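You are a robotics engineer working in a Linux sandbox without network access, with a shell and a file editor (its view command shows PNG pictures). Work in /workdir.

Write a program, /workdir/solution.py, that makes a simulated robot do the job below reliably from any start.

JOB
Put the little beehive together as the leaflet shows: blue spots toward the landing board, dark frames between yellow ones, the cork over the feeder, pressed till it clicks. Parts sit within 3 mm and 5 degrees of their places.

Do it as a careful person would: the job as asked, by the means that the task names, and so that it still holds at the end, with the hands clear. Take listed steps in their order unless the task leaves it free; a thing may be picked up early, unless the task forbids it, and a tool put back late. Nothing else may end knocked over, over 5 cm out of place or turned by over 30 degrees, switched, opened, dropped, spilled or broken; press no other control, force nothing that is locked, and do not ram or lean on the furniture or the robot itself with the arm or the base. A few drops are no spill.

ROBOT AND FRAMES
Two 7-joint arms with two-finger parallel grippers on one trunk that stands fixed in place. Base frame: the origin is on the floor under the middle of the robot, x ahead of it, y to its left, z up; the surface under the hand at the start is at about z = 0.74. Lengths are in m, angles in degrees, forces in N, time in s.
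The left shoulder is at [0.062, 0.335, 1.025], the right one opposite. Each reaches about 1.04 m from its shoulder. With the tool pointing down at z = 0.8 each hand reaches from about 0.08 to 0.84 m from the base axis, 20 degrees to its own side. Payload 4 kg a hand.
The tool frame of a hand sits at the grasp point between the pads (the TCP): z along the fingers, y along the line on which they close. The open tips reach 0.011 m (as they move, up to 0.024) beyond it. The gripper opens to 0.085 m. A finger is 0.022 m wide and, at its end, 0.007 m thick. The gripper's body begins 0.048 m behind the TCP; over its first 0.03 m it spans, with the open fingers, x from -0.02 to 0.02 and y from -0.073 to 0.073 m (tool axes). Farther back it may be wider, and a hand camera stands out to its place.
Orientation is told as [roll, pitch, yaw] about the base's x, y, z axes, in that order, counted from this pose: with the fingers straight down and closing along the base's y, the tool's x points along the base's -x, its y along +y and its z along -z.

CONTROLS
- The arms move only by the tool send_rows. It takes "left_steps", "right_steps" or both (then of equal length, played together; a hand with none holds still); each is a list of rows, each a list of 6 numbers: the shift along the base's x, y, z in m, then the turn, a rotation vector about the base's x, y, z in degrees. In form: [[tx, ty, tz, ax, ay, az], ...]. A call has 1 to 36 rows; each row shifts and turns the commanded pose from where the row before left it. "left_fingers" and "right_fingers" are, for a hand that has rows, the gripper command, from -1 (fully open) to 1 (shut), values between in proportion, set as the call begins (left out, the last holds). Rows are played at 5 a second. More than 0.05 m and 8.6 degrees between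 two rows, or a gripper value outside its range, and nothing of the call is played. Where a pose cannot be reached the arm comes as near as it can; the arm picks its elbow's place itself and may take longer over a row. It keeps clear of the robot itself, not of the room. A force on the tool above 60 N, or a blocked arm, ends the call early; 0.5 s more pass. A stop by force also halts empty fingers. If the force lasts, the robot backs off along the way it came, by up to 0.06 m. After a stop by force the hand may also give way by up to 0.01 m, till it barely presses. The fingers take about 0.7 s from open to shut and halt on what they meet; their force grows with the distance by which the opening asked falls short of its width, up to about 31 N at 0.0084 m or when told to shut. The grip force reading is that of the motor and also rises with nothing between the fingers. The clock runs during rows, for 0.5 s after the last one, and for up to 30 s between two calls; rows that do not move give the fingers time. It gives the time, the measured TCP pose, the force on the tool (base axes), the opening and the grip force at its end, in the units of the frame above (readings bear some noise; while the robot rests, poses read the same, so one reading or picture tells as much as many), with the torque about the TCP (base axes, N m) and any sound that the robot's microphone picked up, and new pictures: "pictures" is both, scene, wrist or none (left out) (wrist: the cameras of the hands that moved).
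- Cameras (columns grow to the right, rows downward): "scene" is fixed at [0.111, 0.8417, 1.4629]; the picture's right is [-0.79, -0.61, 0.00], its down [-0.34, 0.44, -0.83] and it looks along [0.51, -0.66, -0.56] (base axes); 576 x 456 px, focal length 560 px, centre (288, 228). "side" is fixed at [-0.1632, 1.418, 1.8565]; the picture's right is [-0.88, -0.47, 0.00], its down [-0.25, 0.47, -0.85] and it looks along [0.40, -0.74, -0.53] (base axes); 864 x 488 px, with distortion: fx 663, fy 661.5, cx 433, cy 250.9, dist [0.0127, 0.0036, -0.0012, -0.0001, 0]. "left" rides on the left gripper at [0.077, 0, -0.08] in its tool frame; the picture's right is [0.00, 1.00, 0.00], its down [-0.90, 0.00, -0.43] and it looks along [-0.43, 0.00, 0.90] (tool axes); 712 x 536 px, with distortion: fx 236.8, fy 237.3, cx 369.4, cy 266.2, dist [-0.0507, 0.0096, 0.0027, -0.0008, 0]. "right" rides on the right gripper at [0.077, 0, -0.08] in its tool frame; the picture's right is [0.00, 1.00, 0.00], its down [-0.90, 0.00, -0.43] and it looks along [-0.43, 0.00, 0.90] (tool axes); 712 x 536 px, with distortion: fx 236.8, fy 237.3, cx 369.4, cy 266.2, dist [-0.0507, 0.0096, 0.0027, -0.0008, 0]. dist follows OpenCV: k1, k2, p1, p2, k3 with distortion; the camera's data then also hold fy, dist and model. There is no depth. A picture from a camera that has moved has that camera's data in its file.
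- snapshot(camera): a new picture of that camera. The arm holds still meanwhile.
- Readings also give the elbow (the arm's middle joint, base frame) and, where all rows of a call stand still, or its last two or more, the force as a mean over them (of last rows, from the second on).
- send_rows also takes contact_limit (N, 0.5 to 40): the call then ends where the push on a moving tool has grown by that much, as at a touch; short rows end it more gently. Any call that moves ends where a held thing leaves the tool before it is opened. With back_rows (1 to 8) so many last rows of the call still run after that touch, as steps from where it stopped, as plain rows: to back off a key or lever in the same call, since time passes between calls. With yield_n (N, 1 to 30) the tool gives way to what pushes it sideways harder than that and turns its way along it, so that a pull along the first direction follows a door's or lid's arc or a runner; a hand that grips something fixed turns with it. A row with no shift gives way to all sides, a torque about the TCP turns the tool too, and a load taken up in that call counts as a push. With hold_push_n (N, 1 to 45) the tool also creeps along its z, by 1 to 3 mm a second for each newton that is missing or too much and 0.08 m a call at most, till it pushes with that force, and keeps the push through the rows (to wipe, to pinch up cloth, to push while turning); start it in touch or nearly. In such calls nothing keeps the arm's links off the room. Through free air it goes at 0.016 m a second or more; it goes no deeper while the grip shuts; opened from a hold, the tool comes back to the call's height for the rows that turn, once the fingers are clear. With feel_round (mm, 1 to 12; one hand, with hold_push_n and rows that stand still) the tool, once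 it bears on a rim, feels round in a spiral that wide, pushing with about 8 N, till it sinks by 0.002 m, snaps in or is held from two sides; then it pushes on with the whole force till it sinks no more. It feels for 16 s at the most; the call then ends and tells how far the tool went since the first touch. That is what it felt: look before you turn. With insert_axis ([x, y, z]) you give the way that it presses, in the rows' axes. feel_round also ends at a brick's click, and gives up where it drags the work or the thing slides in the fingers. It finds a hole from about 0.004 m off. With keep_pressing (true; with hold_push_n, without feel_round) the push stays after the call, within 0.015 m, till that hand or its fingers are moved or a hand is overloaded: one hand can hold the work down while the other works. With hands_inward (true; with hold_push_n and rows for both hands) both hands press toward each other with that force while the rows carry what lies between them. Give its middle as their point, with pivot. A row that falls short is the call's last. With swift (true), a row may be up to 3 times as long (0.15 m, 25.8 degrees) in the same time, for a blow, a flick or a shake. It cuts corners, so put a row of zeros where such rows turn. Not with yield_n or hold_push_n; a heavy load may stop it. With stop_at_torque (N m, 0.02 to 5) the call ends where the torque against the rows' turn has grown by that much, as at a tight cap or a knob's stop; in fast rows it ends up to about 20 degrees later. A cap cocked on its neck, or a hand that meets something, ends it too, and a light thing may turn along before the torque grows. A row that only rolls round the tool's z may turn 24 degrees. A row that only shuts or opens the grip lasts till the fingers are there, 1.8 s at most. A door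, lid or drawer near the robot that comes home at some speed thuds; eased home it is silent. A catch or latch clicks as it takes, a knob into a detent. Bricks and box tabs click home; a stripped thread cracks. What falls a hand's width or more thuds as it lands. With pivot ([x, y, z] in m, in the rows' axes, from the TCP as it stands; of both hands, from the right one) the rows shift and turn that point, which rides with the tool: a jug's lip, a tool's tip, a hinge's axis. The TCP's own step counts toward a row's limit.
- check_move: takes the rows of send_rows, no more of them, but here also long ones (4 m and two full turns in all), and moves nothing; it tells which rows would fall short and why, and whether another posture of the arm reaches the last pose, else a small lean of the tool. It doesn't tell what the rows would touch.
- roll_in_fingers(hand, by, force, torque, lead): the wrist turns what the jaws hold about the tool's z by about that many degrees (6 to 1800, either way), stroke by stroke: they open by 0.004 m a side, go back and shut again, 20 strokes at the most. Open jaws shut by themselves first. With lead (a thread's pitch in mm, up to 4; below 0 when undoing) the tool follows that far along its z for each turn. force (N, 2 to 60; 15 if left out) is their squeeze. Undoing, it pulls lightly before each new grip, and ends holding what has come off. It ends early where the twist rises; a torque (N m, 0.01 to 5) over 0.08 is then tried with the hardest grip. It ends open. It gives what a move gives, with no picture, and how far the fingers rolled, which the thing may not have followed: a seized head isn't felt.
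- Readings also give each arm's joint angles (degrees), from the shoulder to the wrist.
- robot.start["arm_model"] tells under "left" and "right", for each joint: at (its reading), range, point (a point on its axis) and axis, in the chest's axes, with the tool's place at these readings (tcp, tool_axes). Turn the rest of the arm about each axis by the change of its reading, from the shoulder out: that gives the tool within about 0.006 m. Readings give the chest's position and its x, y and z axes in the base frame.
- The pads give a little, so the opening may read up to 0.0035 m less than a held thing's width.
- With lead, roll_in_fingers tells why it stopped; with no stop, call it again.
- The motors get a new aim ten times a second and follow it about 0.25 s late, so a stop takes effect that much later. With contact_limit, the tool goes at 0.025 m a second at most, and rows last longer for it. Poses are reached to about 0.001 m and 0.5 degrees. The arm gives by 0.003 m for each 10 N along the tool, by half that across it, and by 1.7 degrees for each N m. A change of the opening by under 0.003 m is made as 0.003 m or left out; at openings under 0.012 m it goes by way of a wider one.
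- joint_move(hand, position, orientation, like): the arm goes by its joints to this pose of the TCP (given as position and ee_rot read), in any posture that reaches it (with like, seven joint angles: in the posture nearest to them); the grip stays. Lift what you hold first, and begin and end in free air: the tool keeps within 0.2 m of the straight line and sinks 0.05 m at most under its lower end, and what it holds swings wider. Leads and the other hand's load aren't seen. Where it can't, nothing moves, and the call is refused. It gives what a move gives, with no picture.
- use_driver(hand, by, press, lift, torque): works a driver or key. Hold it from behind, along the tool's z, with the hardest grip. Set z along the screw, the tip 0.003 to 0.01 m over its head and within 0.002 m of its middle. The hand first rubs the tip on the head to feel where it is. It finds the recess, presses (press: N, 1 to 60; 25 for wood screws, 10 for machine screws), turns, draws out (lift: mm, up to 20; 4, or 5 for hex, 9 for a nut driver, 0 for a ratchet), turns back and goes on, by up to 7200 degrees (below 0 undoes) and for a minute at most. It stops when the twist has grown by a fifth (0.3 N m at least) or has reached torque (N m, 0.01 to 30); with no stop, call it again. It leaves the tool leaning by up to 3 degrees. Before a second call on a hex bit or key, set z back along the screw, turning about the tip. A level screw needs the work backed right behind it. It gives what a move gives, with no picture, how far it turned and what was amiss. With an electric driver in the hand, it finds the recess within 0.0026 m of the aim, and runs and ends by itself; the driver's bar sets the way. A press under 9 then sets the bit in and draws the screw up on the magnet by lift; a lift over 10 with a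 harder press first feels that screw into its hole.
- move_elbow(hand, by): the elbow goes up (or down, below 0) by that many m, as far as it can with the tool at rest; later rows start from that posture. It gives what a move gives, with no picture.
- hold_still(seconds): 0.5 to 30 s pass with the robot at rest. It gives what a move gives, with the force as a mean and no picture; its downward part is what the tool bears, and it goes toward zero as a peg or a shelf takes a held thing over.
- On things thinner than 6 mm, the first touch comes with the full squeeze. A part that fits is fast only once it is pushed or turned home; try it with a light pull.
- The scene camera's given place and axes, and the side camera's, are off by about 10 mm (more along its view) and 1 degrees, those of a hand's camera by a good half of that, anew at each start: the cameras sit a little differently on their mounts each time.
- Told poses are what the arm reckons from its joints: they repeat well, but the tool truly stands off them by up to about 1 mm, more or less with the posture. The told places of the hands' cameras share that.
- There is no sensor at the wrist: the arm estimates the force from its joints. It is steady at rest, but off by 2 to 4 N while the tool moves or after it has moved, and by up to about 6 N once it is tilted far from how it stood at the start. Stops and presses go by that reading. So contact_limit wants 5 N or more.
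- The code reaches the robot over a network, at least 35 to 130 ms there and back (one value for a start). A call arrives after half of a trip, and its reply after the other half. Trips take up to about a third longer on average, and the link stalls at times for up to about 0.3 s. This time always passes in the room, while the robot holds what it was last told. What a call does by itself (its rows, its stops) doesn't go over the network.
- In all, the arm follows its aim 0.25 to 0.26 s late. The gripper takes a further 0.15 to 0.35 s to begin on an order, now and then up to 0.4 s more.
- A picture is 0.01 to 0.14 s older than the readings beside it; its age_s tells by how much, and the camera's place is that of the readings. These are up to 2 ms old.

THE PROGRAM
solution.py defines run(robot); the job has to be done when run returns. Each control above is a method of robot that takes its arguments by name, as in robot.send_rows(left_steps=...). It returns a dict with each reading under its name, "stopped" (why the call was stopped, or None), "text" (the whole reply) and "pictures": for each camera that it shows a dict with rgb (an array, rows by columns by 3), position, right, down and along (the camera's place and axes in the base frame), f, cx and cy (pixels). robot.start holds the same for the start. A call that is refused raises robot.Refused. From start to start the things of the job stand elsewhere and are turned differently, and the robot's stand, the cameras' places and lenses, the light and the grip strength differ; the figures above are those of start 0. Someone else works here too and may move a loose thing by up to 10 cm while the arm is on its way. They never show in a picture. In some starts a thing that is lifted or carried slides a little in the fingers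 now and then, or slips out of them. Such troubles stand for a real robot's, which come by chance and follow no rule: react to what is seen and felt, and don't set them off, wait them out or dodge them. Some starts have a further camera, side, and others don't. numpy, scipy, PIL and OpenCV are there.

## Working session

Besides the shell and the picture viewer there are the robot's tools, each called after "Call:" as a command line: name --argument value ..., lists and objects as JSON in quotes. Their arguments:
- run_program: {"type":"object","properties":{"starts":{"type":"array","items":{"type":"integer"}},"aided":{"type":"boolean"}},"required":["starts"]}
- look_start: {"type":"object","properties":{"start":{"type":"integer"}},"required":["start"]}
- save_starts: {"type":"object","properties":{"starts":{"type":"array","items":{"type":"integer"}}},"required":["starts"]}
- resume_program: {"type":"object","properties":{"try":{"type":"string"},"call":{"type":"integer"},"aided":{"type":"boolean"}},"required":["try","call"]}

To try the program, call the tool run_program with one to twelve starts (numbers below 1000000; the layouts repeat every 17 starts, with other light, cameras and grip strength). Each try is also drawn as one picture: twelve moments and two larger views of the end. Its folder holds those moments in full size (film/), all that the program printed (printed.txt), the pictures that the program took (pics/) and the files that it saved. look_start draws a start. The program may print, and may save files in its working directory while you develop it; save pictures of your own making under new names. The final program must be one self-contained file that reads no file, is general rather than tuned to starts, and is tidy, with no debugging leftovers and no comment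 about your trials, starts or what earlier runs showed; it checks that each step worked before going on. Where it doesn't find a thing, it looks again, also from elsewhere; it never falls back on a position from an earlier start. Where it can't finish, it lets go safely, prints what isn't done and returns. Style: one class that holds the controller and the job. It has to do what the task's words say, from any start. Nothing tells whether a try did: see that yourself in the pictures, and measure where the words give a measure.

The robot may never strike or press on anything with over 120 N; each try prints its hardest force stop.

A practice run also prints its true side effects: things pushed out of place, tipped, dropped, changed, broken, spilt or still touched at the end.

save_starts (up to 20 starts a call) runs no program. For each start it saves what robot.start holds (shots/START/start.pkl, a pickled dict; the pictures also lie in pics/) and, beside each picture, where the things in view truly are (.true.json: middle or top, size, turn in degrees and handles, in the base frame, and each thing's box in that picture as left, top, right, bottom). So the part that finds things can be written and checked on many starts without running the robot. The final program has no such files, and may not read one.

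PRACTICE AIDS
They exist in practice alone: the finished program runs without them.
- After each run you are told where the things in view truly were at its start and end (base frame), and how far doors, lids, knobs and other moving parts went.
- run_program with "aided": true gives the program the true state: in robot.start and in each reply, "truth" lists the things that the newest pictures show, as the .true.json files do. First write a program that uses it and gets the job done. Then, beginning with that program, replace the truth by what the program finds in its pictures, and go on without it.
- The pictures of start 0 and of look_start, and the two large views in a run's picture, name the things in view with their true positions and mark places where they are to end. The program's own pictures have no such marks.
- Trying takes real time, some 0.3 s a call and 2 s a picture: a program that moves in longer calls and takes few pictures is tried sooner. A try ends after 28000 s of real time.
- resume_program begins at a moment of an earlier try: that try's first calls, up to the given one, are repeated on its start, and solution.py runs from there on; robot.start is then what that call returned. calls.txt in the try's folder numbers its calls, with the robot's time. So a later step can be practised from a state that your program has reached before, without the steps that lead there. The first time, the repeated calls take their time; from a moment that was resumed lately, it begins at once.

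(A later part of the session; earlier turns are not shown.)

Call:
run_program --starts '[7,8,15,16]' --aided true

```text
start 7: the program ran to its end; ended at 55 s after 23 calls; force stops 0; side effects: none; picture: runs/010_start7/film.png
truly, at the start (base frame, m): hive floor middle [0.6, 0.217, 0.756], turned -90.0 degrees; floor slide middle [0.373, 0.208, 0.752], turned -90.0 degrees; hive body middle [0.381, 0.438, 0.791], turned -77.0 degrees; honey frame middle [0.37, 0.033, 0.793], turned -90.0 degrees; brood frame middle [0.37, -0.052, 0.793], turned -90.0 degrees; brood frame middle [0.37, -0.177, 0.793], turned -90.0 degrees; honey frame middle [0.37, -0.135, 0.793], turned -90.0 degrees; queen excluder middle [0.37, -0.093, 0.794], turned -90.0 degrees; hive feeder middle [0.37, -0.009, 0.794], turned -90.0 degrees; inner cover middle [0.538, -0.044, 0.755], turned -92.0 degrees; hive roof middle [0.581, 0.542, 0.778], turned -99.0 degrees; feed cork middle [0.477, -0.22, 0.752], turned -100.0 degrees; leaflet middle [0.809, 0.46, 0.873], turned -93.0 degrees
truly, at the end (base frame, m): hive floor middle [0.6, 0.217, 0.756], turned -90.0 degrees; floor slide middle [0.373, 0.208, 0.752], turned -90.0 degrees; hive body middle [0.381, 0.438, 0.791], turned -77.0 degrees; honey frame middle [0.37, 0.033, 0.793], turned -90.0 degrees; brood frame middle [0.37, -0.052, 0.793], turned -90.0 degrees; brood frame middle [0.37, -0.177, 0.793], turned -90.0 degrees; honey frame middle [0.37, -0.135, 0.793], turned -90.0 degrees; queen excluder middle [0.37, -0.093, 0.794], turned -90.0 degrees; hive feeder middle [0.37, -0.009, 0.794], turned -90.0 degrees; inner cover middle [0.538, -0.044, 0.755], turned -92.0 degrees; hive roof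 middle [0.581, 0.542, 0.778], turned -99.0 degrees; feed cork middle [0.477, -0.22, 0.752], turned -100.0 degrees; leaflet middle [0.809, 0.46, 0.873], turned -93.0 degrees; copper boiler middle [0.41, -0.84, 0.775], turned -90.0 degrees; copper column middle [0.55, -0.785, 0.765], turned -90.0 degrees
  send r 10 0.085  [480.2 -299.5 1000.4 | 0.1 -14.8 84.6] F [1.7, -0.5, -1.2] g 0.0853 J [-3, 18, 6, 96, -18, 68, -80]  
PIC 1 right [480.2 -299.5 1000.4 | 0.1 -14.8 84.6] t 19.7
  send r 8 0.085  [519.3 -120.3 999.5 | -0.1 19.8 105.3] F [1.1, 1.2, -1.4] g 0.0853 J [38, 33, 4, 73, 16, 81, -113]  
PIC 2 right [519.3 -120.3 999.5 | -0.1 19.8 105.3] t 22.0
  send r 14 0.085  [540.4 -220.3 1050.5 | 0.1 15.0 -166.5] F [-0.8, 0.8, -3.6] g 0.0853 J [2, 16, -14, 90, 5, 60, -4]  
PIC 3 right [540.4 -220.3 1050.5 | 0.1 15.0 -166.5] t 25.5
  send r 18 0.085  [479.1 -118.9 979.6 | 0.2 -15.0 -53.2] F [0.0, -0.1, -1.5] g 0.0853 J [13, 29, -36, 89, 33, 72, 69]  
PIC 4 right [479.1 -118.9 979.6 | 0.2 -15.0 -53.2] t 29.9
  send r 8 0.085  [520.2 -320.4 1000.3 | 0.0 19.8 -77.7] F [0.7, 0.6, -4.1] g 0.0853 J [-34, 33, -39, 81, 1, 76, 101]  
PIC 5 right [520.2 -320.4 1000.3 | 0.0 19.8 -77.7] t 32.2
  send r 21 None  [360.8 -559.4 1099.1 | 0.1 0.0 142.7] F [-0.6, 0.9, -1.9] g 0.0853 J [-44, 9, -8, 87, 1, 84, -1]  
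  send l 21 0.085  [479.5 299.5 999.4 | -0.0 -15.2 75.2] F [0.7, 0.9, 0.5] g 0.0853 J [-7, 20, -31, 96, 27, 71, 73]  
PIC 6 left [479.5 299.5 999.4 | -0.0 -15.2 75.2] t 42.0
  send l 8 0.085  [519.9 120.4 999.5 | 0.0 20.1 54.8] F [-1.7, 0.8, 1.2] g 0.0853 J [-9, 40, -43, 71, 6, 80, 97]  
PIC 7 left [519.9 120.4 999.5 | 0.0 20.1 54.8] t 44.3
  send l 17 0.085  [540.2 219.7 1051.2 | 0.3 15.2 166.8] F [0.0, 0.5, -1.1] g 0.0853 J [1, 16, -15, 90, 5, 60, -4]  
PIC 8 left [540.2 219.7 1051.2 | 0.3 15.2 166.8] t 48.4
  send l 15 0.085  [480.6 119.8 979.3 | -0.2 -15.0 -107.1] F [0.0, 1.5, 0.9] g 0.0853 J [14, 25, -3, 89, -15, 67, -84]  
PIC 9 left [480.6 119.8 979.3 | -0.2 -15.0 -107.1] t 52.2
  send l 8 0.085  [520.4 320.4 1000.8 | 0.0 19.7 -81.9] F [1.0, 0.6, 0.1] g 0.0853 J [22, 27, 14, 83, 13, 77, -111]  
PIC 10 left [520.4 320.4 1000.8 | 0.0 19.7 -81.9] t 54.5

start 8: the program ran to its end; ended at 54 s after 23 calls; force stops 0; side effects: none; picture: runs/010_start8/film.png
truly, at the start (base frame, m): hive floor middle [0.716, 0.178, 0.756], turned -88.0 degrees; floor slide middle [0.513, 0.236, 0.752], turned -165.0 degrees; hive body middle [0.495, 0.498, 0.791], turned 17.0 degrees; honey frame middle [0.47, 0.033, 0.793], turned -90.0 degrees; brood frame middle [0.47, -0.052, 0.793], turned -90.0 degrees; brood frame middle [0.47, -0.177, 0.793], turned -90.0 degrees; honey frame middle [0.47, -0.135, 0.793], turned -90.0 degrees; queen excluder middle [0.47, -0.093, 0.794], turned -90.0 degrees; hive feeder middle [0.47, -0.009, 0.794], turned -90.0 degrees; inner cover middle [0.807, -0.109, 0.755], turned 100.0 degrees; hive roof middle [0.717, 0.498, 0.778], turned 94.0 degrees; feed cork middle [0.607, -0.078, 0.752], turned -58.0 degrees
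truly, at the end (base frame, m): hive floor middle [0.716, 0.178, 0.756], turned -88.0 degrees; floor slide middle [0.513, 0.236, 0.752], turned -165.0 degrees; hive body middle [0.495, 0.498, 0.791], turned 17.0 degrees; honey frame middle [0.47, 0.033, 0.793], turned -90.0 degrees; brood frame middle [0.47, -0.052, 0.793], turned -90.0 degrees; brood frame middle [0.47, -0.177, 0.793], turned -90.0 degrees; honey frame middle [0.47, -0.135, 0.793], turned -90.0 degrees; queen excluder middle [0.47, -0.093, 0.794], turned -90.0 degrees; hive feeder middle [0.47, -0.009, 0.794], turned -90.0 degrees; inner cover middle [0.807, -0.109, 0.755], turned 100.0 degrees; hive roof middle [0.717, 0.498, 0.778], turned 94.0 degrees; feed cork middle [0.607, -0.078, 0.752], turned -58.0 degrees
  send r 10 0.085  [479.6 -299.6 1000.2 | -0.1 -15.0 84.6] F [-0.2, -1.3, 1.1] g 0.0853 J [-3, 17, 5, 96, -18, 68, -80]  
PIC 1 right [479.6 -299.6 1000.2 | -0.1 -15.0 84.6] t 18.6
  send r 8 0.085  [520.5 -120.3 999.9 | 0.1 20.2 104.9] F [-0.1, -1.2, 0.0] g 0.0853 J [38, 33, 4, 72, 17, 82, -113]  
PIC 2 right [520.5 -120.3 999.9 | 0.1 20.2 104.9] t 21.0
  send r 14 0.085  [539.4 -220.1 1050.7 | 0.0 14.9 -166.3] F [-1.1, 0.2, 0.2] g 0.0853 J [1, 16, -15, 90, 5, 60, -3]  
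PIC 3 right [539.4 -220.1 1050.7 | 0.0 14.9 -166.3] t 24.5
  send r 18 0.085  [480.1 -119.0 980.5 | -0.1 -15.0 -52.9] F [-0.3, -1.1, 0.7] g 0.0853 J [13, 29, -36, 88, 33, 73, 70]  
PIC 4 right [480.1 -119.0 980.5 | -0.1 -15.0 -52.9] t 28.9
  send r 8 0.085  [519.6 -320.7 999.6 | 0.2 20.0 -78.2] F [1.1, 1.0, -0.9] g 0.0853 J [-35, 33, -39, 82, 0, 76, 101]  
PIC 5 right [519.6 -320.7 999.6 | 0.2 20.0 -78.2] t 31.3
  send r 21 None  [360.6 -559.9 1099.7 | -0.1 0.2 143.2] F [0.7, 1.4, -0.2] g 0.0853 J [-44, 9, -8, 87, 1, 84, 0]  
  send l 21 0.085  [479.6 299.4 999.6 | 0.2 -14.7 75.2] F [-1.5, -0.6, -0.3] g 0.0853 J [-8, 21, -31, 95, 26, 71, 74]  
PIC 6 left [479.6 299.4 999.6 | 0.2 -14.7 75.2] t 41.1
  send l 8 0.085  [520.2 120.3 1000.3 | 0.2 19.9 54.8] F [-0.4, -0.4, -0.5] g 0.0853 J [-9, 40, -43, 71, 6, 81, 96]  
PIC 7 left [520.2 120.3 1000.3 | 0.2 19.9 54.8] t 43.4
  send l 17 0.085  [539.9 219.0 1049.7 | -0.2 15.4 166.5] F [-1.3, -0.4, -0.2] g 0.0853 J [2, 16, -15, 90, 5, 59, -4]  
PIC 8 left [539.9 219.0 1049.7 | -0.2 15.4 166.5] t 47.6
  send l 15 0.085  [480.0 121.0 979.6 | -0.1 -15.1 -106.9] F [-0.2, 0.2, 0.3] g 0.0853 J [14, 25, -4, 89, -15, 66, -84]  
PIC 9 left [480.0 121.0 979.6 | -0.1 -15.1 -106.9] t 51.3
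  send l 8 0.085  [519.5 319.3 999.6 | 0.1 19.8 -81.7] F [-0.8, -0.6, -0.1] g 0.0853 J [22, 27, 14, 83, 13, 76, -112]  
PIC 10 left [519.5 319.3 999.6 | 0.1 19.8 -81.7] t 53.7

start 15: the program ran to its end; ended at 52 s after 23 calls; force stops 0; side effects: none; picture: runs/010_start15/film.png
truly, at the start (base frame, m): hive floor middle [0.606, 0.024, 0.756], turned -70.0 degrees; floor slide middle [0.361, 0.068, 0.752], turned -19.0 degrees; hive body middle [0.416, 0.317, 0.791], turned -79.0 degrees; honey frame middle [0.37, -0.117, 0.793], turned -90.0 degrees; brood frame middle [0.37, -0.202, 0.793], turned -90.0 degrees; brood frame middle [0.37, -0.327, 0.793], turned -90.0 degrees; honey frame middle [0.37, -0.285, 0.793], turned -90.0 degrees; queen excluder middle [0.37, -0.243, 0.794], turned -90.0 degrees; hive feeder middle [0.37, -0.159, 0.794], turned -90.0 degrees; inner cover middle [0.614, -0.238, 0.755], turned 2.0 degrees; hive roof middle [0.604, 0.358, 0.778], turned -92.0 degrees; feed cork middle [0.534, -0.408, 0.752], turned -82.0 degrees
truly, at the end (base frame, m): hive floor middle [0.606, 0.024, 0.756], turned -70.0 degrees; floor slide middle [0.361, 0.068, 0.752], turned -19.0 degrees; hive body middle [0.416, 0.317, 0.791], turned -79.0 degrees; honey frame middle [0.37, -0.117, 0.793], turned -90.0 degrees; brood frame middle [0.37, -0.202, 0.793], turned -90.0 degrees; brood frame middle [0.37, -0.327, 0.793], turned -90.0 degrees; honey frame middle [0.37, -0.285, 0.793], turned -90.0 degrees; queen excluder middle [0.37, -0.243, 0.794], turned -90.0 degrees; hive feeder middle [0.37, -0.159, 0.794], turned -90.0 degrees; inner cover middle [0.614, -0.238, 0.755], turned 2.0 degrees; hive roof middle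 [0.604, 0.358, 0.778], turned -92.0 degrees; feed cork middle [0.534, -0.408, 0.752], turned -82.0 degrees; leaflet middle [0.846, 0.314, 0.873], turned -90.0 degrees
  send r 10 0.085  [480.2 -298.9 999.3 | 0.3 -14.8 84.6] F [0.4, -0.2, 0.3] g 0.0852 J [-3, 18, 6, 96, -18, 68, -80]  
PIC 1 right [480.2 -298.9 999.3 | 0.3 -14.8 84.6] t 18.4
  send r 8 0.085  [519.4 -120.6 1000.3 | -0.2 20.0 105.3] F [-0.2, 1.0, 1.4] g 0.0852 J [38, 33, 5, 73, 17, 81, -113]  
PIC 2 right [519.4 -120.6 1000.3 | -0.2 20.0 105.3] t 20.7
  send r 14 0.085  [540.1 -219.7 1050.0 | 0.3 14.9 -166.6] F [1.7, 3.3, 2.3] g 0.0852 J [2, 16, -14, 90, 5, 60, -4]  
PIC 3 right [540.1 -219.7 1050.0 | 0.3 14.9 -166.6] t 24.1
  send r 18 0.085  [479.0 -120.9 978.8 | -0.2 -14.9 -53.0] F [-2.2, 2.0, 1.2] g 0.0852 J [13, 29, -36, 89, 33, 73, 70]  
PIC 4 right [479.0 -120.9 978.8 | -0.2 -14.9 -53.0] t 28.4
  send r 8 0.085  [520.3 -320.3 1000.8 | 0.1 19.9 -78.2] F [0.2, 1.0, -0.1] g 0.0852 J [-35, 33, -40, 81, 1, 76, 100]  
PIC 5 right [520.3 -320.3 1000.8 | 0.1 19.9 -78.2] t 30.6
  send r 21 None  [360.3 -559.4 1098.5 | -0.2 -0.1 143.3] F [1.7, 1.3, 1.4] g 0.0852 J [-46, 9, -9, 87, 1, 84, -1]  
  send l 21 0.085  [479.2 299.5 999.5 | -0.1 -15.2 75.4] F [0.0, -0.6, -1.2] g 0.0852 J [-7, 20, -31, 96, 27, 71, 73]  
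PIC 6 left [479.2 299.5 999.5 | -0.1 -15.2 75.4] t 40.2
  send l 8 0.085  [520.8 119.7 999.9 | 0.1 20.1 54.8] F [-0.5, 0.4, -0.4] g 0.0852 J [-9, 40, -43, 71, 6, 81, 96]  
PIC 7 left [520.8 119.7 999.9 | 0.1 20.1 54.8] t 42.4
  send l 17 0.085  [540.1 220.8 1049.8 | -0.2 15.0 166.7] F [0.1, -1.7, -1.3] g 0.0852 J [2, 16, -15, 90, 5, 60, -4]  
PIC 8 left [540.1 220.8 1049.8 | -0.2 15.0 166.7] t 46.5
  send l 15 0.085  [480.0 119.4 979.5 | 0.2 -15.3 -107.1] F [0.8, 2.5, -1.3] g 0.0852 J [14, 25, -4, 89, -15, 66, -84]  
PIC 9 left [480.0 119.4 979.5 | 0.2 -15.3 -107.1] t 50.1
  send l 8 0.085  [520.2 319.6 999.3 | 0.1 20.0 -81.8] F [1.1, -3.4, -0.7] g 0.0852 J [22, 27, 14, 83, 13, 77, -112]  
PIC 10 left [520.2 319.6 999.3 | 0.1 20.0 -81.8] t 52.3

start 16: the program ran to its end; ended at 55 s after 23 calls; force stops 0; side effects: none; picture: runs/010_start16/film.png
truly, at the start (base frame, m): hive floor middle [0.672, 0.175, 0.756], turned 2.0 degrees; floor slide middle [0.368, 0.184, 0.752], turned 141.0 degrees; hive body middle [0.348, 0.462, 0.791], turned 91.0 degrees; honey frame middle [0.37, 0.033, 0.793], turned -90.0 degrees; brood frame middle [0.37, -0.052, 0.793], turned -90.0 degrees; brood frame middle [0.37, -0.177, 0.793], turned -90.0 degrees; honey frame middle [0.37, -0.135, 0.793], turned -90.0 degrees; queen excluder middle [0.37, -0.093, 0.794], turned -90.0 degrees; hive feeder middle [0.37, -0.009, 0.794], turned -90.0 degrees; inner cover middle [0.696, -0.045, 0.755], turned 57.0 degrees; hive roof middle [0.55, 0.452, 0.778], turned 110.0 degrees; feed cork middle [0.524, -0.106, 0.752], turned -108.0 degrees
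truly, at the end (base frame, m): hive floor middle [0.672, 0.175, 0.756], turned 2.0 degrees; floor slide middle [0.368, 0.184, 0.752], turned 141.0 degrees; hive body middle [0.348, 0.462, 0.791], turned 91.0 degrees; honey frame middle [0.37, 0.033, 0.793], turned -90.0 degrees; brood frame middle [0.37, -0.052, 0.793], turned -90.0 degrees; brood frame middle [0.37, -0.177, 0.793], turned -90.0 degrees; honey frame middle [0.37, -0.135, 0.793], turned -90.0 degrees; queen excluder middle [0.37, -0.093, 0.794], turned -90.0 degrees; hive feeder middle [0.37, -0.009, 0.794], turned -90.0 degrees; inner cover middle [0.696, -0.045, 0.755], turned 57.0 degrees; hive roof middle [0.55, 0.452, 0.778], turned 110.0 degrees; feed cork middle [0.524, -0.106, 0.752], turned -108.0 degrees; leaflet middle [0.818, 0.517, 0.873], turned -96.0 degrees; copper boiler middle [0.41, -0.84, 0.775], turned -90.0 degrees; copper column middle [0.55, -0.785, 0.765], turned -90.0 degrees
  send r 10 0.085  [480.0 -299.5 999.7 | 0.1 -14.7 84.8] F [-0.1, -1.1, 0.1] g 0.0852 J [-3, 18, 5, 96, -18, 68, -81]  
PIC 1 right [480.0 -299.5 999.7 | 0.1 -14.7 84.8] t 18.8
  send r 8 0.085  [520.3 -120.2 1000.7 | -0.1 19.9 104.8] F [0.2, 1.1, -0.3] g 0.0852 J [38, 33, 4, 73, 17, 82, -113]  
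PIC 2 right [520.3 -120.2 1000.7 | -0.1 19.9 104.8] t 21.2
  send r 14 0.085  [539.2 -219.6 1049.8 | 0.1 15.1 -166.1] F [0.9, 0.4, -1.6] g 0.0852 J [1, 16, -15, 90, 5, 60, -3]  
PIC 3 right [539.2 -219.6 1049.8 | 0.1 15.1 -166.1] t 24.8
  send r 18 0.085  [480.3 -120.9 979.8 | 0.0 -15.0 -53.1] F [1.5, 0.2, -0.4] g 0.0852 J [13, 29, -36, 89, 33, 73, 70]  
PIC 4 right [480.3 -120.9 979.8 | 0.0 -15.0 -53.1] t 29.2
  send r 8 0.085  [520.1 -320.6 999.8 | 0.1 20.0 -78.2] F [0.3, 0.2, 0.1] g 0.0852 J [-35, 33, -39, 81, 1, 76, 101]  
PIC 5 right [520.1 -320.6 999.8 | 0.1 20.0 -78.2] t 31.6
  send r 21 None  [360.1 -559.8 1100.0 | -0.2 0.1 143.2] F [1.2, -1.3, -1.3] g 0.0852 J [-45, 9, -8, 86, 1, 84, 0]  
  send l 21 0.085  [480.4 299.8 999.2 | -0.1 -14.9 75.3] F [-2.4, 2.5, -0.4] g 0.0852 J [-9, 21, -33, 96, 28, 71, 72]  
PIC 6 left [480.4 299.8 999.2 | -0.1 -14.9 75.3] t 41.5
  send l 8 0.085  [518.8 120.0 1000.1 | 0.0 19.8 55.2] F [-2.5, 0.7, 1.5] g 0.0852 J [-10, 40, -45, 71, 8, 80, 95]  
PIC 7 left [518.8 120.0 1000.1 | 0.0 19.8 55.2] t 43.9
  send l 17 0.085  [540.1 219.9 1050.1 | 0.2 15.3 166.6] F [-3.1, 0.5, 0.0] g 0.0852 J [0, 16, -17, 90, 6, 60, -4]  
PIC 8 left [540.1 219.9 1050.1 | 0.2 15.3 166.6] t 48.1
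  send l 15 0.085  [480.3 120.5 979.8 | -0.2 -15.2 -107.2] F [-1.4, 1.4, -0.6] g 0.0852 J [14, 25, -4, 89, -15, 67, -84]  
PIC 9 left [480.3 120.5 979.8 | -0.2 -15.2 -107.2] t 51.9
  send l 8 0.085  [520.0 319.3 1000.0 | 0.1 20.0 -81.9] F [-1.1, -0.3, 0.6] g 0.0852 J [23, 27, 14, 83, 13, 77, -111]  
PIC 10 left [520.0 319.3 1000.0 | 0.1 20.0 -81.9] t 54.5
```

```bash
cd /workdir; ls; cat build.sh; wc -l src/*; cat src/a_head.py
```

```text
__pycache__
build.sh
dev.py
devrun.py
hive.py
kin.py
kit.py
lay.py
layouts.txt
lib0.py
m1.py
m2.pkl
m2.py
m3.py
m4.py
m5.pkl
m5.py
meas.py
pics
runs
sheet.py
shots
solution.py
src
start0
t3.py
t_col.py
t_col2.py
#!/bin/sh
cd /workdir; cat src/[a-z]_*.py > hive.py
  308 src/a_head.py
  333 src/b_vision.py
  150 src/c_move.py
    4 src/z_tail.py
  795 total
"""Put the little beehive together with two arms and their hand cameras.

The parts are known as sets of blocks and edges. They are found by colour and
measured by their edges, on the table and in the fingers. Poses are 4 x 4
matrices. A hand's frame has its origin at the TCP and, with the fingers
pointing down, the axes of the base.
"""
from itertools import combinations
from types import SimpleNamespace as Record

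import cv2
import numpy as np
from scipy.optimize import least_squares
from scipy.spatial.transform import Rotation

MM = 0.001
TABLE_HEIGHT = 0.74
HANDS = ('left', 'right')
SHOULDERS = {'left': np.array([0.06, 0.335, 1.025]), 'right': np.array([0.06, -0.335, 1.025])}
UPPER_ARM, FOREARM, WRIST_TO_TCP = 0.4208, 0.3144, 0.3095
FULL_OPENING = 0.085
EASY_JOINTS = np.array([(-60, -20, -1, 42, -50, 35, -100), (65, 80, 1, 125, 50, 95, 100)])
JOINT_LIMITS = np.array([(-90, -45, -2, 20, -100, 15, -155), (80, 100, 2, 142, 100, 113, 155)])
STILL = [0.0] * 6
MAP_CORNER, MAP_CELL, MAP_SIZE = np.array([0.1, -0.8]), 0.002, (500, 850)

# Middle and tolerance of log(red / green), log(blue / green) and log(brightness),
# all counted from the colour of the table top.
COLOURS = {
    'table': ((0.00, 0.00, -0.15), (0.05, 0.07, 0.60)),
    'wood': ((0.26, -0.13, -0.15), (0.09, 0.09, 0.35)),
    'cream': ((0.19, -0.28, 0.12), (0.07, 0.15, 0.25)),
    'yellow': ((0.28, -0.60, -0.05), (0.10, 0.35, 0.35)),
    'brown': ((0.29, -0.02, -0.65), (0.15, 0.17, 0.60)),
    'green': ((-0.60, -0.28, -0.70), (0.42, 0.25, 1.40)),
    'metal': ((0.07, 0.13, 0.05), (0.06, 0.07, 0.55)),
    'mesh': ((0.03, 0.17, -0.58), (0.07, 0.07, 0.35)),
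    'black': ((0.20, -0.10, -2.20), (0.60, 0.60, 1.20)),
}


def pose_of(x=0.0, y=0.0, z=0.0, roll=0.0, pitch=0.0, yaw=0.0):
    pose = np.eye(4)
    pose[:3, :3] = Rotation.from_euler('xyz', [roll, pitch, yaw], degrees=True).as_matrix()
    pose[:3, 3] = x, y, z
    return pose


def numbers_of(pose):
    """x, y, z, roll, pitch and yaw: the reverse of pose_of."""
    return np.r_[pose[:3, 3], Rotation.from_matrix(pose[:3, :3]).as_euler('xyz', degrees=True)]


def nudge(step):
    """The pose for a shift and a rotation vector in radians."""
    pose = pose_of(*step[:3])
    pose[:3, :3] = Rotation.from_rotvec(step[3:]).as_matrix()
    return pose


def step_of(pose):
    """The reverse of nudge."""
    return np.r_[pose[:3, 3], Rotation.from_matrix(pose[:3, :3]).as_rotvec()]


def nudged(pose, pivot, step):
    """The pose after a step that is told in the frame of the pivot."""
    return pivot @ nudge(step) @ inverse(pivot) @ pose


def level(pose, height):
    return pose_of(pose[0, 3], pose[1, 3], height, yaw=numbers_of(pose)[5])


def wrapped(degrees):
    return (degrees + 180) % 360 - 180


def shifted(pose, offset):
    moved = pose.copy()
    moved[:3, 3] += offset
    return moved


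def raised(pose, height):
    return shifted(pose, [0, 0, height])


def inverse(pose):
    return np.linalg.inv(pose)


def carry(pose, points):
    """Points of a frame, told in the frame that its pose is given in."""
    return points @ pose[:3, :3].T + pose[:3, 3]


def apart(one, other):
    """Distance in m and angle in degrees between two poses."""
    turn = Rotation.from_matrix(one[:3, :3].T @ other[:3, :3]).magnitude()
    return np.linalg.norm(one[:3, 3] - other[:3, 3]), np.degrees(turn)


def grid(*axes):
    return np.stack(np.meshgrid(*axes, indexing='ij'), -1).reshape(-1, len(axes))


def inside(points, boxes, margin=0.0):
    """For each point and each box (low and high end on each axis): is it within?"""
    points = points[:, None]
    return ((points > boxes[..., 0] - margin) & (points < boxes[..., 1] + margin)).all(-1)


def hidden(points, eye, boxes):
    """Which points have one of the boxes between them and the eye?"""
    way = eye - points
    way = np.where(abs(way) < 1e-9, 1e-9, way)[:, None]
    low = (boxes[..., 0] + 0.4 * MM - points[:, None]) / way
    high = (boxes[..., 1] - 0.4 * MM - points[:, None]) / way
    enter, leave = np.minimum(low, high).max(-1), np.maximum(low, high).min(-1)
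    return ((leave > np.maximum(enter, 0)) & (enter < 1)).any(1)


def shell(boxes, spacing):
    """Points all over the faces of the boxes."""
    found = []
    for box in boxes:
        points = grid(*(np.linspace(low, high, int((high - low) / spacing) + 2) for low, high in box))
        found.append(points[~inside(points, box[None], -1e-6)[:, 0]])
    return np.concatenate(found)


def outline(x0, x1, y0, y1, z):
    return [(x0, y0, z), (x1, y0, z), (x1, y1, z), (x0, y1, z), (x0, y0, z)]


def circle(x, radius, z):
    return [(x + radius * np.cos(a), radius * np.sin(a), z) for a in np.linspace(0, 2 * np.pi, 25)]


def walls(outer_x, outer_y, inner_x, inner_y, z0, z1, colour):
    return [(-outer_x, outer_x, -outer_y, -inner_y, z0, z1, colour),
            (-outer_x, outer_x, inner_y, outer_y, z0, z1, colour),
            (-outer_x, -inner_x, -inner_y, inner_y, z0, z1, colour),
            (inner_x, outer_x, -inner_y, inner_y, z0, z1, colour)]


def shape(blocks, lines, holds=(), turns=(0,)):
    """A part's model from measures in mm.

    blocks: x0, x1, y0, y1, z0, z1 and colour; the first few span the part.
    lines: chains of corners along its sharp edges.
    holds: x, y, height of the finger tips, yaw, width, opening and cost.
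    turns: the yaws that leave it looking the same.
    """
    boxes = np.array([block[:6] for block in blocks], float).reshape(-1, 3, 2) * MM
    edges, tangents = [], []
    for line in lines:
        for start, end in zip(np.array(line) * MM, np.array(line[1:]) * MM):
            length = np.linalg.norm(end - start)
            count = max(1, int(length / (3.5 * MM)))
            edges.append(start + np.outer(np.arange(count) + 0.5, end - start) / count)
            tangents += [(end - start) / length] * count
    spots, colours, weights = [], [], []
    for box, block in zip(boxes, blocks):
        if block[6] is None:
            continue
        counts = np.clip((box[:2, 1] - box[:2, 0]) / (7 * MM), 1, 12).astype(int)
        sides = [low + (high - low) * (np.arange(n) + 0.5) / n for (low, high), n in zip(box, counts)]
        top = grid(*sides, [box[2, 1]])
        top = top[~hidden(top, np.array([0, 0, 100.0]), boxes)]
        spots.append(top)
        colours += [block[6]] * len(top)
        weights += [1 / np.sqrt(len(top))] * len(top) if len(top) else []
    (x0, y0), (x1, y1) = boxes[:, :2, 0].min(0) - 5 * MM, boxes[:, :2, 1].max(0) + 5 * MM
    rim = grid(np.linspace(x0, x1, 9), np.linspace(y0, y1, 9), [spots[0][0, 2]])
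    rim = rim[np.isin(rim[:, 0], (x0, x1)) | np.isin(rim[:, 1], (y0, y1))]
    return Record(boxes=boxes, rim=rim, edges=np.concatenate(edges), tangents=np.array(tangents),
                  spots=np.concatenate(spots), colours=np.array(colours), weights=np.array(weights) / sum(weights),
                  shell=shell(boxes, 12 * MM), holds=holds, turns=turns)


def insert(half, colour, tab_colour, lower_half, depth):
    """A thing that hangs by the ends of its top bar; z counts from the bar's underside."""
    return shape([(-half, half, -57, 57, 0, 8.5, colour), (-4, 4, -16, 16, 8.5, 22, tab_colour),
                  (-lower_half, lower_half, -50, 50, -depth, 0, None)],
                 [outline(-half, half, -57, 57, 8.5), outline(-3.9, 3.9, -16, 16, 22)],
                 [(0, 0, 10, 90, 8, 26, 0)], (0, 180))


SHAPES = {
    'floor': shape(
        [(-111, 111, -70, 70, 0, 27, 'wood'), (-92, 92, -51, 51, 27, 32, 'wood'),
         (-75, 75, -38, 38, 30, 32.5, 'mesh'), (-148, -111, -45, 45, 21, 27, 'cream')],
        [outline(-111, 111, -70, 70, 27), outline(-74.8, 74.8, -37.8, 37.8, 32.5),
         [(-111, -45, 27), (-148, -45, 27), (-148, 45, 27), (-111, 45, 27)]]),
    'slide': shape(
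        [(-75, 75, -70, 56, 0, 6.5, 'metal'), (-82, 82, -78, -70, 0, 18, 'wood'),
         (-7, 7, -104, -78, 0, 23.5, 'brown')],
        [[(-75, -64, 6.5), (-75, 48, 6.5)], [(75, -64, 6.5), (75, 48, 6.5)], [(-66, 56, 6.5), (66, 56, 6.5)],
         outline(-81.8, 81.8, -77.9, -70.2, 17.8)],
        [(0, -92.5, 4, 90, 14, 36, 0)]),
    'body': shape(
        walls(105, 64, 93, 58, 0, 103, 'cream')
        + [(-93, 93, -58, -52, 0, 76, None), (-93, 93, 52, 58, 0, 76, None)],
        [outline(-104.9, 104.9, -63.9, 63.9, 103), outline(-93.1, 93.1, -58.1, 58.1, 103)],
        [(0, -61, 89, 0, 6, 30, 0), (0, 61, 89, 0, 6, 30, 0)]),
    'rack': shape(
        walls(148, 64, 137, 52, 0, 76, 'wood'),
        [outline(-147.8, 147.8, -63.9, 63.9, 76), outline(-136.7, 136.7, -52.2, 52.2, 76)], turns=(0, 180)),
    'feeder': insert(16, 'green', 'green', 16, 66),
    'excluder': insert(5, 'metal', 'metal', 2, 66),
    'honey frame': insert(10, 'yellow', 'wood', 10, 68),
    'brood frame': insert(10, 'brown', 'wood', 10, 68),
    'cover': shape(
        [(-105, 105, -64, 64, 6, 14, 'wood'), (-92, 92, -57, 57, 0, 6, None),
         (-44, 24, -8, 8, 14, 30, 'brown'), (64, 80, -8, 8, 12, 14.5, 'black')],
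        [outline(-105, 105, -64, 64, 14), circle(72, 12, 14), outline(-44, 23.7, -7.5, 7.5, 30)],
        [(0, 0, 16, 0, 16, 40, 0), (-10, 0, 16, 90, 68, 85, 3)]),
    'cork': shape(
        [(-13.5, 13.5, -7, 7, 10, 23.5, 'wood'), (-7, 7, -13.5, 13.5, 10, 23.5, 'wood'),
         (-8, 8, -8, 8, 0, 10, None)],
        [circle(0, 14.7, 23.5)],
        [(0, 0, 12.5, yaw, 30, 50, 0) for yaw in range(0, 180, 30)], tuple(range(0, 360, 30))),
    'roof': shape(
        [(-113.5, 113.5, -72.5, 72.5, 0, 36, None), (-118, 118, -78, 78, 36, 38, None),
         (-118, 118, -60, 60, 38, 43, 'metal'), (-118, 118, -40, 40, 43, 49, 'metal'),
         (-118, 118, -22, 22, 49, 54.5, None), (-116, 116, -9, 9, 54.5, 75, 'brown')],
        [[(-118, -10, 58), (-118, -78.2, 37.6), (118, -78.2, 37.6), (118, -10, 58)],
         [(-118, 10, 58), (-118, 78.2, 37.6), (118, 78.2, 37.6), (118, 10, 58)],
         outline(-116, 116, -8.6, 8.6, 74.5)],
        [(0, 0, 61, 0, 18, 42, 0)], (0, 180)),
}


def tip_depth(gap):
    """How far the finger tips reach beyond the TCP."""
    return 0.024 - 0.013 * ((gap - 0.013) / 0.072) ** 2


def hand_boxes(gap):
    """The gripper at an opening; the last three are the wrist and what it carries."""
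    half, tip = gap / 2 / MM, -tip_depth(gap) / MM
    knuckle = 53 + half / 2
    side = [(-11, 11, half, half + 10, tip, tip + 37), (-15, 15, half - 4, half + 22, tip + 27, tip + 50),
            (-20, 20, half - 8, (half + 22 + knuckle) / 2, tip + 40, 50), (-20, 20, 0, knuckle, 38, 80)]
    other_side = [(x0, x1, -y1, -y0, z0, z1) for x0, x1, y0, y1, z0, z1 in side]
    wrist = [(-38, 54, -40, 40, 70, 130), (-46, 46, -46, 46, 130, 300), (-90, -38, -24, 24, 72, 130)]
    return np.array(side + other_side + wrist, float).reshape(-1, 3, 2) * MM


def posture(hand, poses):
    """The arm's joint angles for each pose, with the elbow straight above the line from shoulder to wrist."""
    poses = np.reshape(poses, (-1, 4, 4))
    side = 1 if hand == 'left' else -1
    reach = poses[:, :3, 3] + WRIST_TO_TCP * poses[:, :3, 2] - SHOULDERS[hand]
    heading = np.arctan2(reach[:, 1], reach[:, 0])
    bend = ((reach ** 2).sum(1) - UPPER_ARM ** 2 - FOREARM ** 2) / (2 * UPPER_ARM * FOREARM)
    elbow = np.arccos(np.clip(bend, -1, 1))
    shoulder = (np.arctan2(np.hypot(reach[:, 0], reach[:, 1]), reach[:, 2])
                - np.arctan2(FOREARM * np.sin(elbow), UPPER_ARM + FOREARM * np.cos(elbow)))
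    forearm = Rotation.from_euler('ZY', np.c_[heading, shoulder + elbow]).inv().as_matrix()
    wrist = forearm @ poses[:, :3, :3] * [1, -1, -1]
    return np.degrees(np.c_[-side * heading, shoulder, 0 * heading, elbow,
                            side * np.arctan2(wrist[:, 1, 2], wrist[:, 0, 2]), np.arccos(wrist[:, 2, 2]),
                            side * np.arctan2(wrist[:, 2, 1], -wrist[:, 2, 0])])


def strain(hand, poses):
    """0 for poses that the arm takes with ease, more near its limits and infinite beyond them."""
    joints = posture(hand, poses)
    over = np.maximum((EASY_JOINTS[0] - joints) / (EASY_JOINTS[0] - JOINT_LIMITS[0]),
                      (joints - EASY_JOINTS[1]) / (JOINT_LIMITS[1] - EASY_JOINTS[1])).clip(0)
    return np.where(over.max(1) < 1, 6 * (over ** 2).sum(1), np.inf)


def between(start, end, stride):
    """Poses from one set of six numbers to another, at most a stride apart and easing in and out."""
    change = end - start
    count = int(np.ceil(max(np.linalg.norm(change[:3]) / stride, np.linalg.norm(change[3:]) / (180 * stride))))
    shares = np.r_[(np.arange(count) + 0.5) / max(count, 1), 1] if count > 1 else [1]
    return [pose_of(*(start + share * change)) for share in shares]


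def cells(points):
    """Row and column in the map of the table."""
    found = np.round((points[..., :2] - MAP_CORNER) / MAP_CELL).astype(int).clip(0, np.array(MAP_SIZE) - 1)
    return found[..., 0], found[..., 1]


def project(picture, points):
    """Pixels of points given in the base frame, and which of them are in the picture."""
    local = (points - picture.eye[:3, 3]) @ picture.eye[:3, :3]
    x, y = local[:, :2].T / np.maximum(local[:, 2], MM)
    lens = picture.lens
    k1, k2, p1, p2 = lens['dist'][:4]
    square = np.minimum(x * x + y * y, 6)
    scale = 1 + k1 * square + k2 * square ** 2
    u = lens['f'] * (x * scale + 2 * p1 * x * y + p2 * (square + 2 * x * x)) + lens['cx']
    v = lens['fy'] * (y * scale + p1 * (square + 2 * y * y) + 2 * p2 * x * y) + lens['cy']
    rows, columns = lens['rgb'].shape[:2]
    within = (local[:, 2] > 0.02) & (square < 3.6) & (u > 6) & (u < columns - 7) & (v > 6) & (v < rows - 7)
    return np.c_[u, v], within


def sample(image, pixels):
    pixels = pixels.astype(np.float32)
    return cv2.remap(image, pixels[..., 0], pixels[..., 1], cv2.INTER_LINEAR)
```

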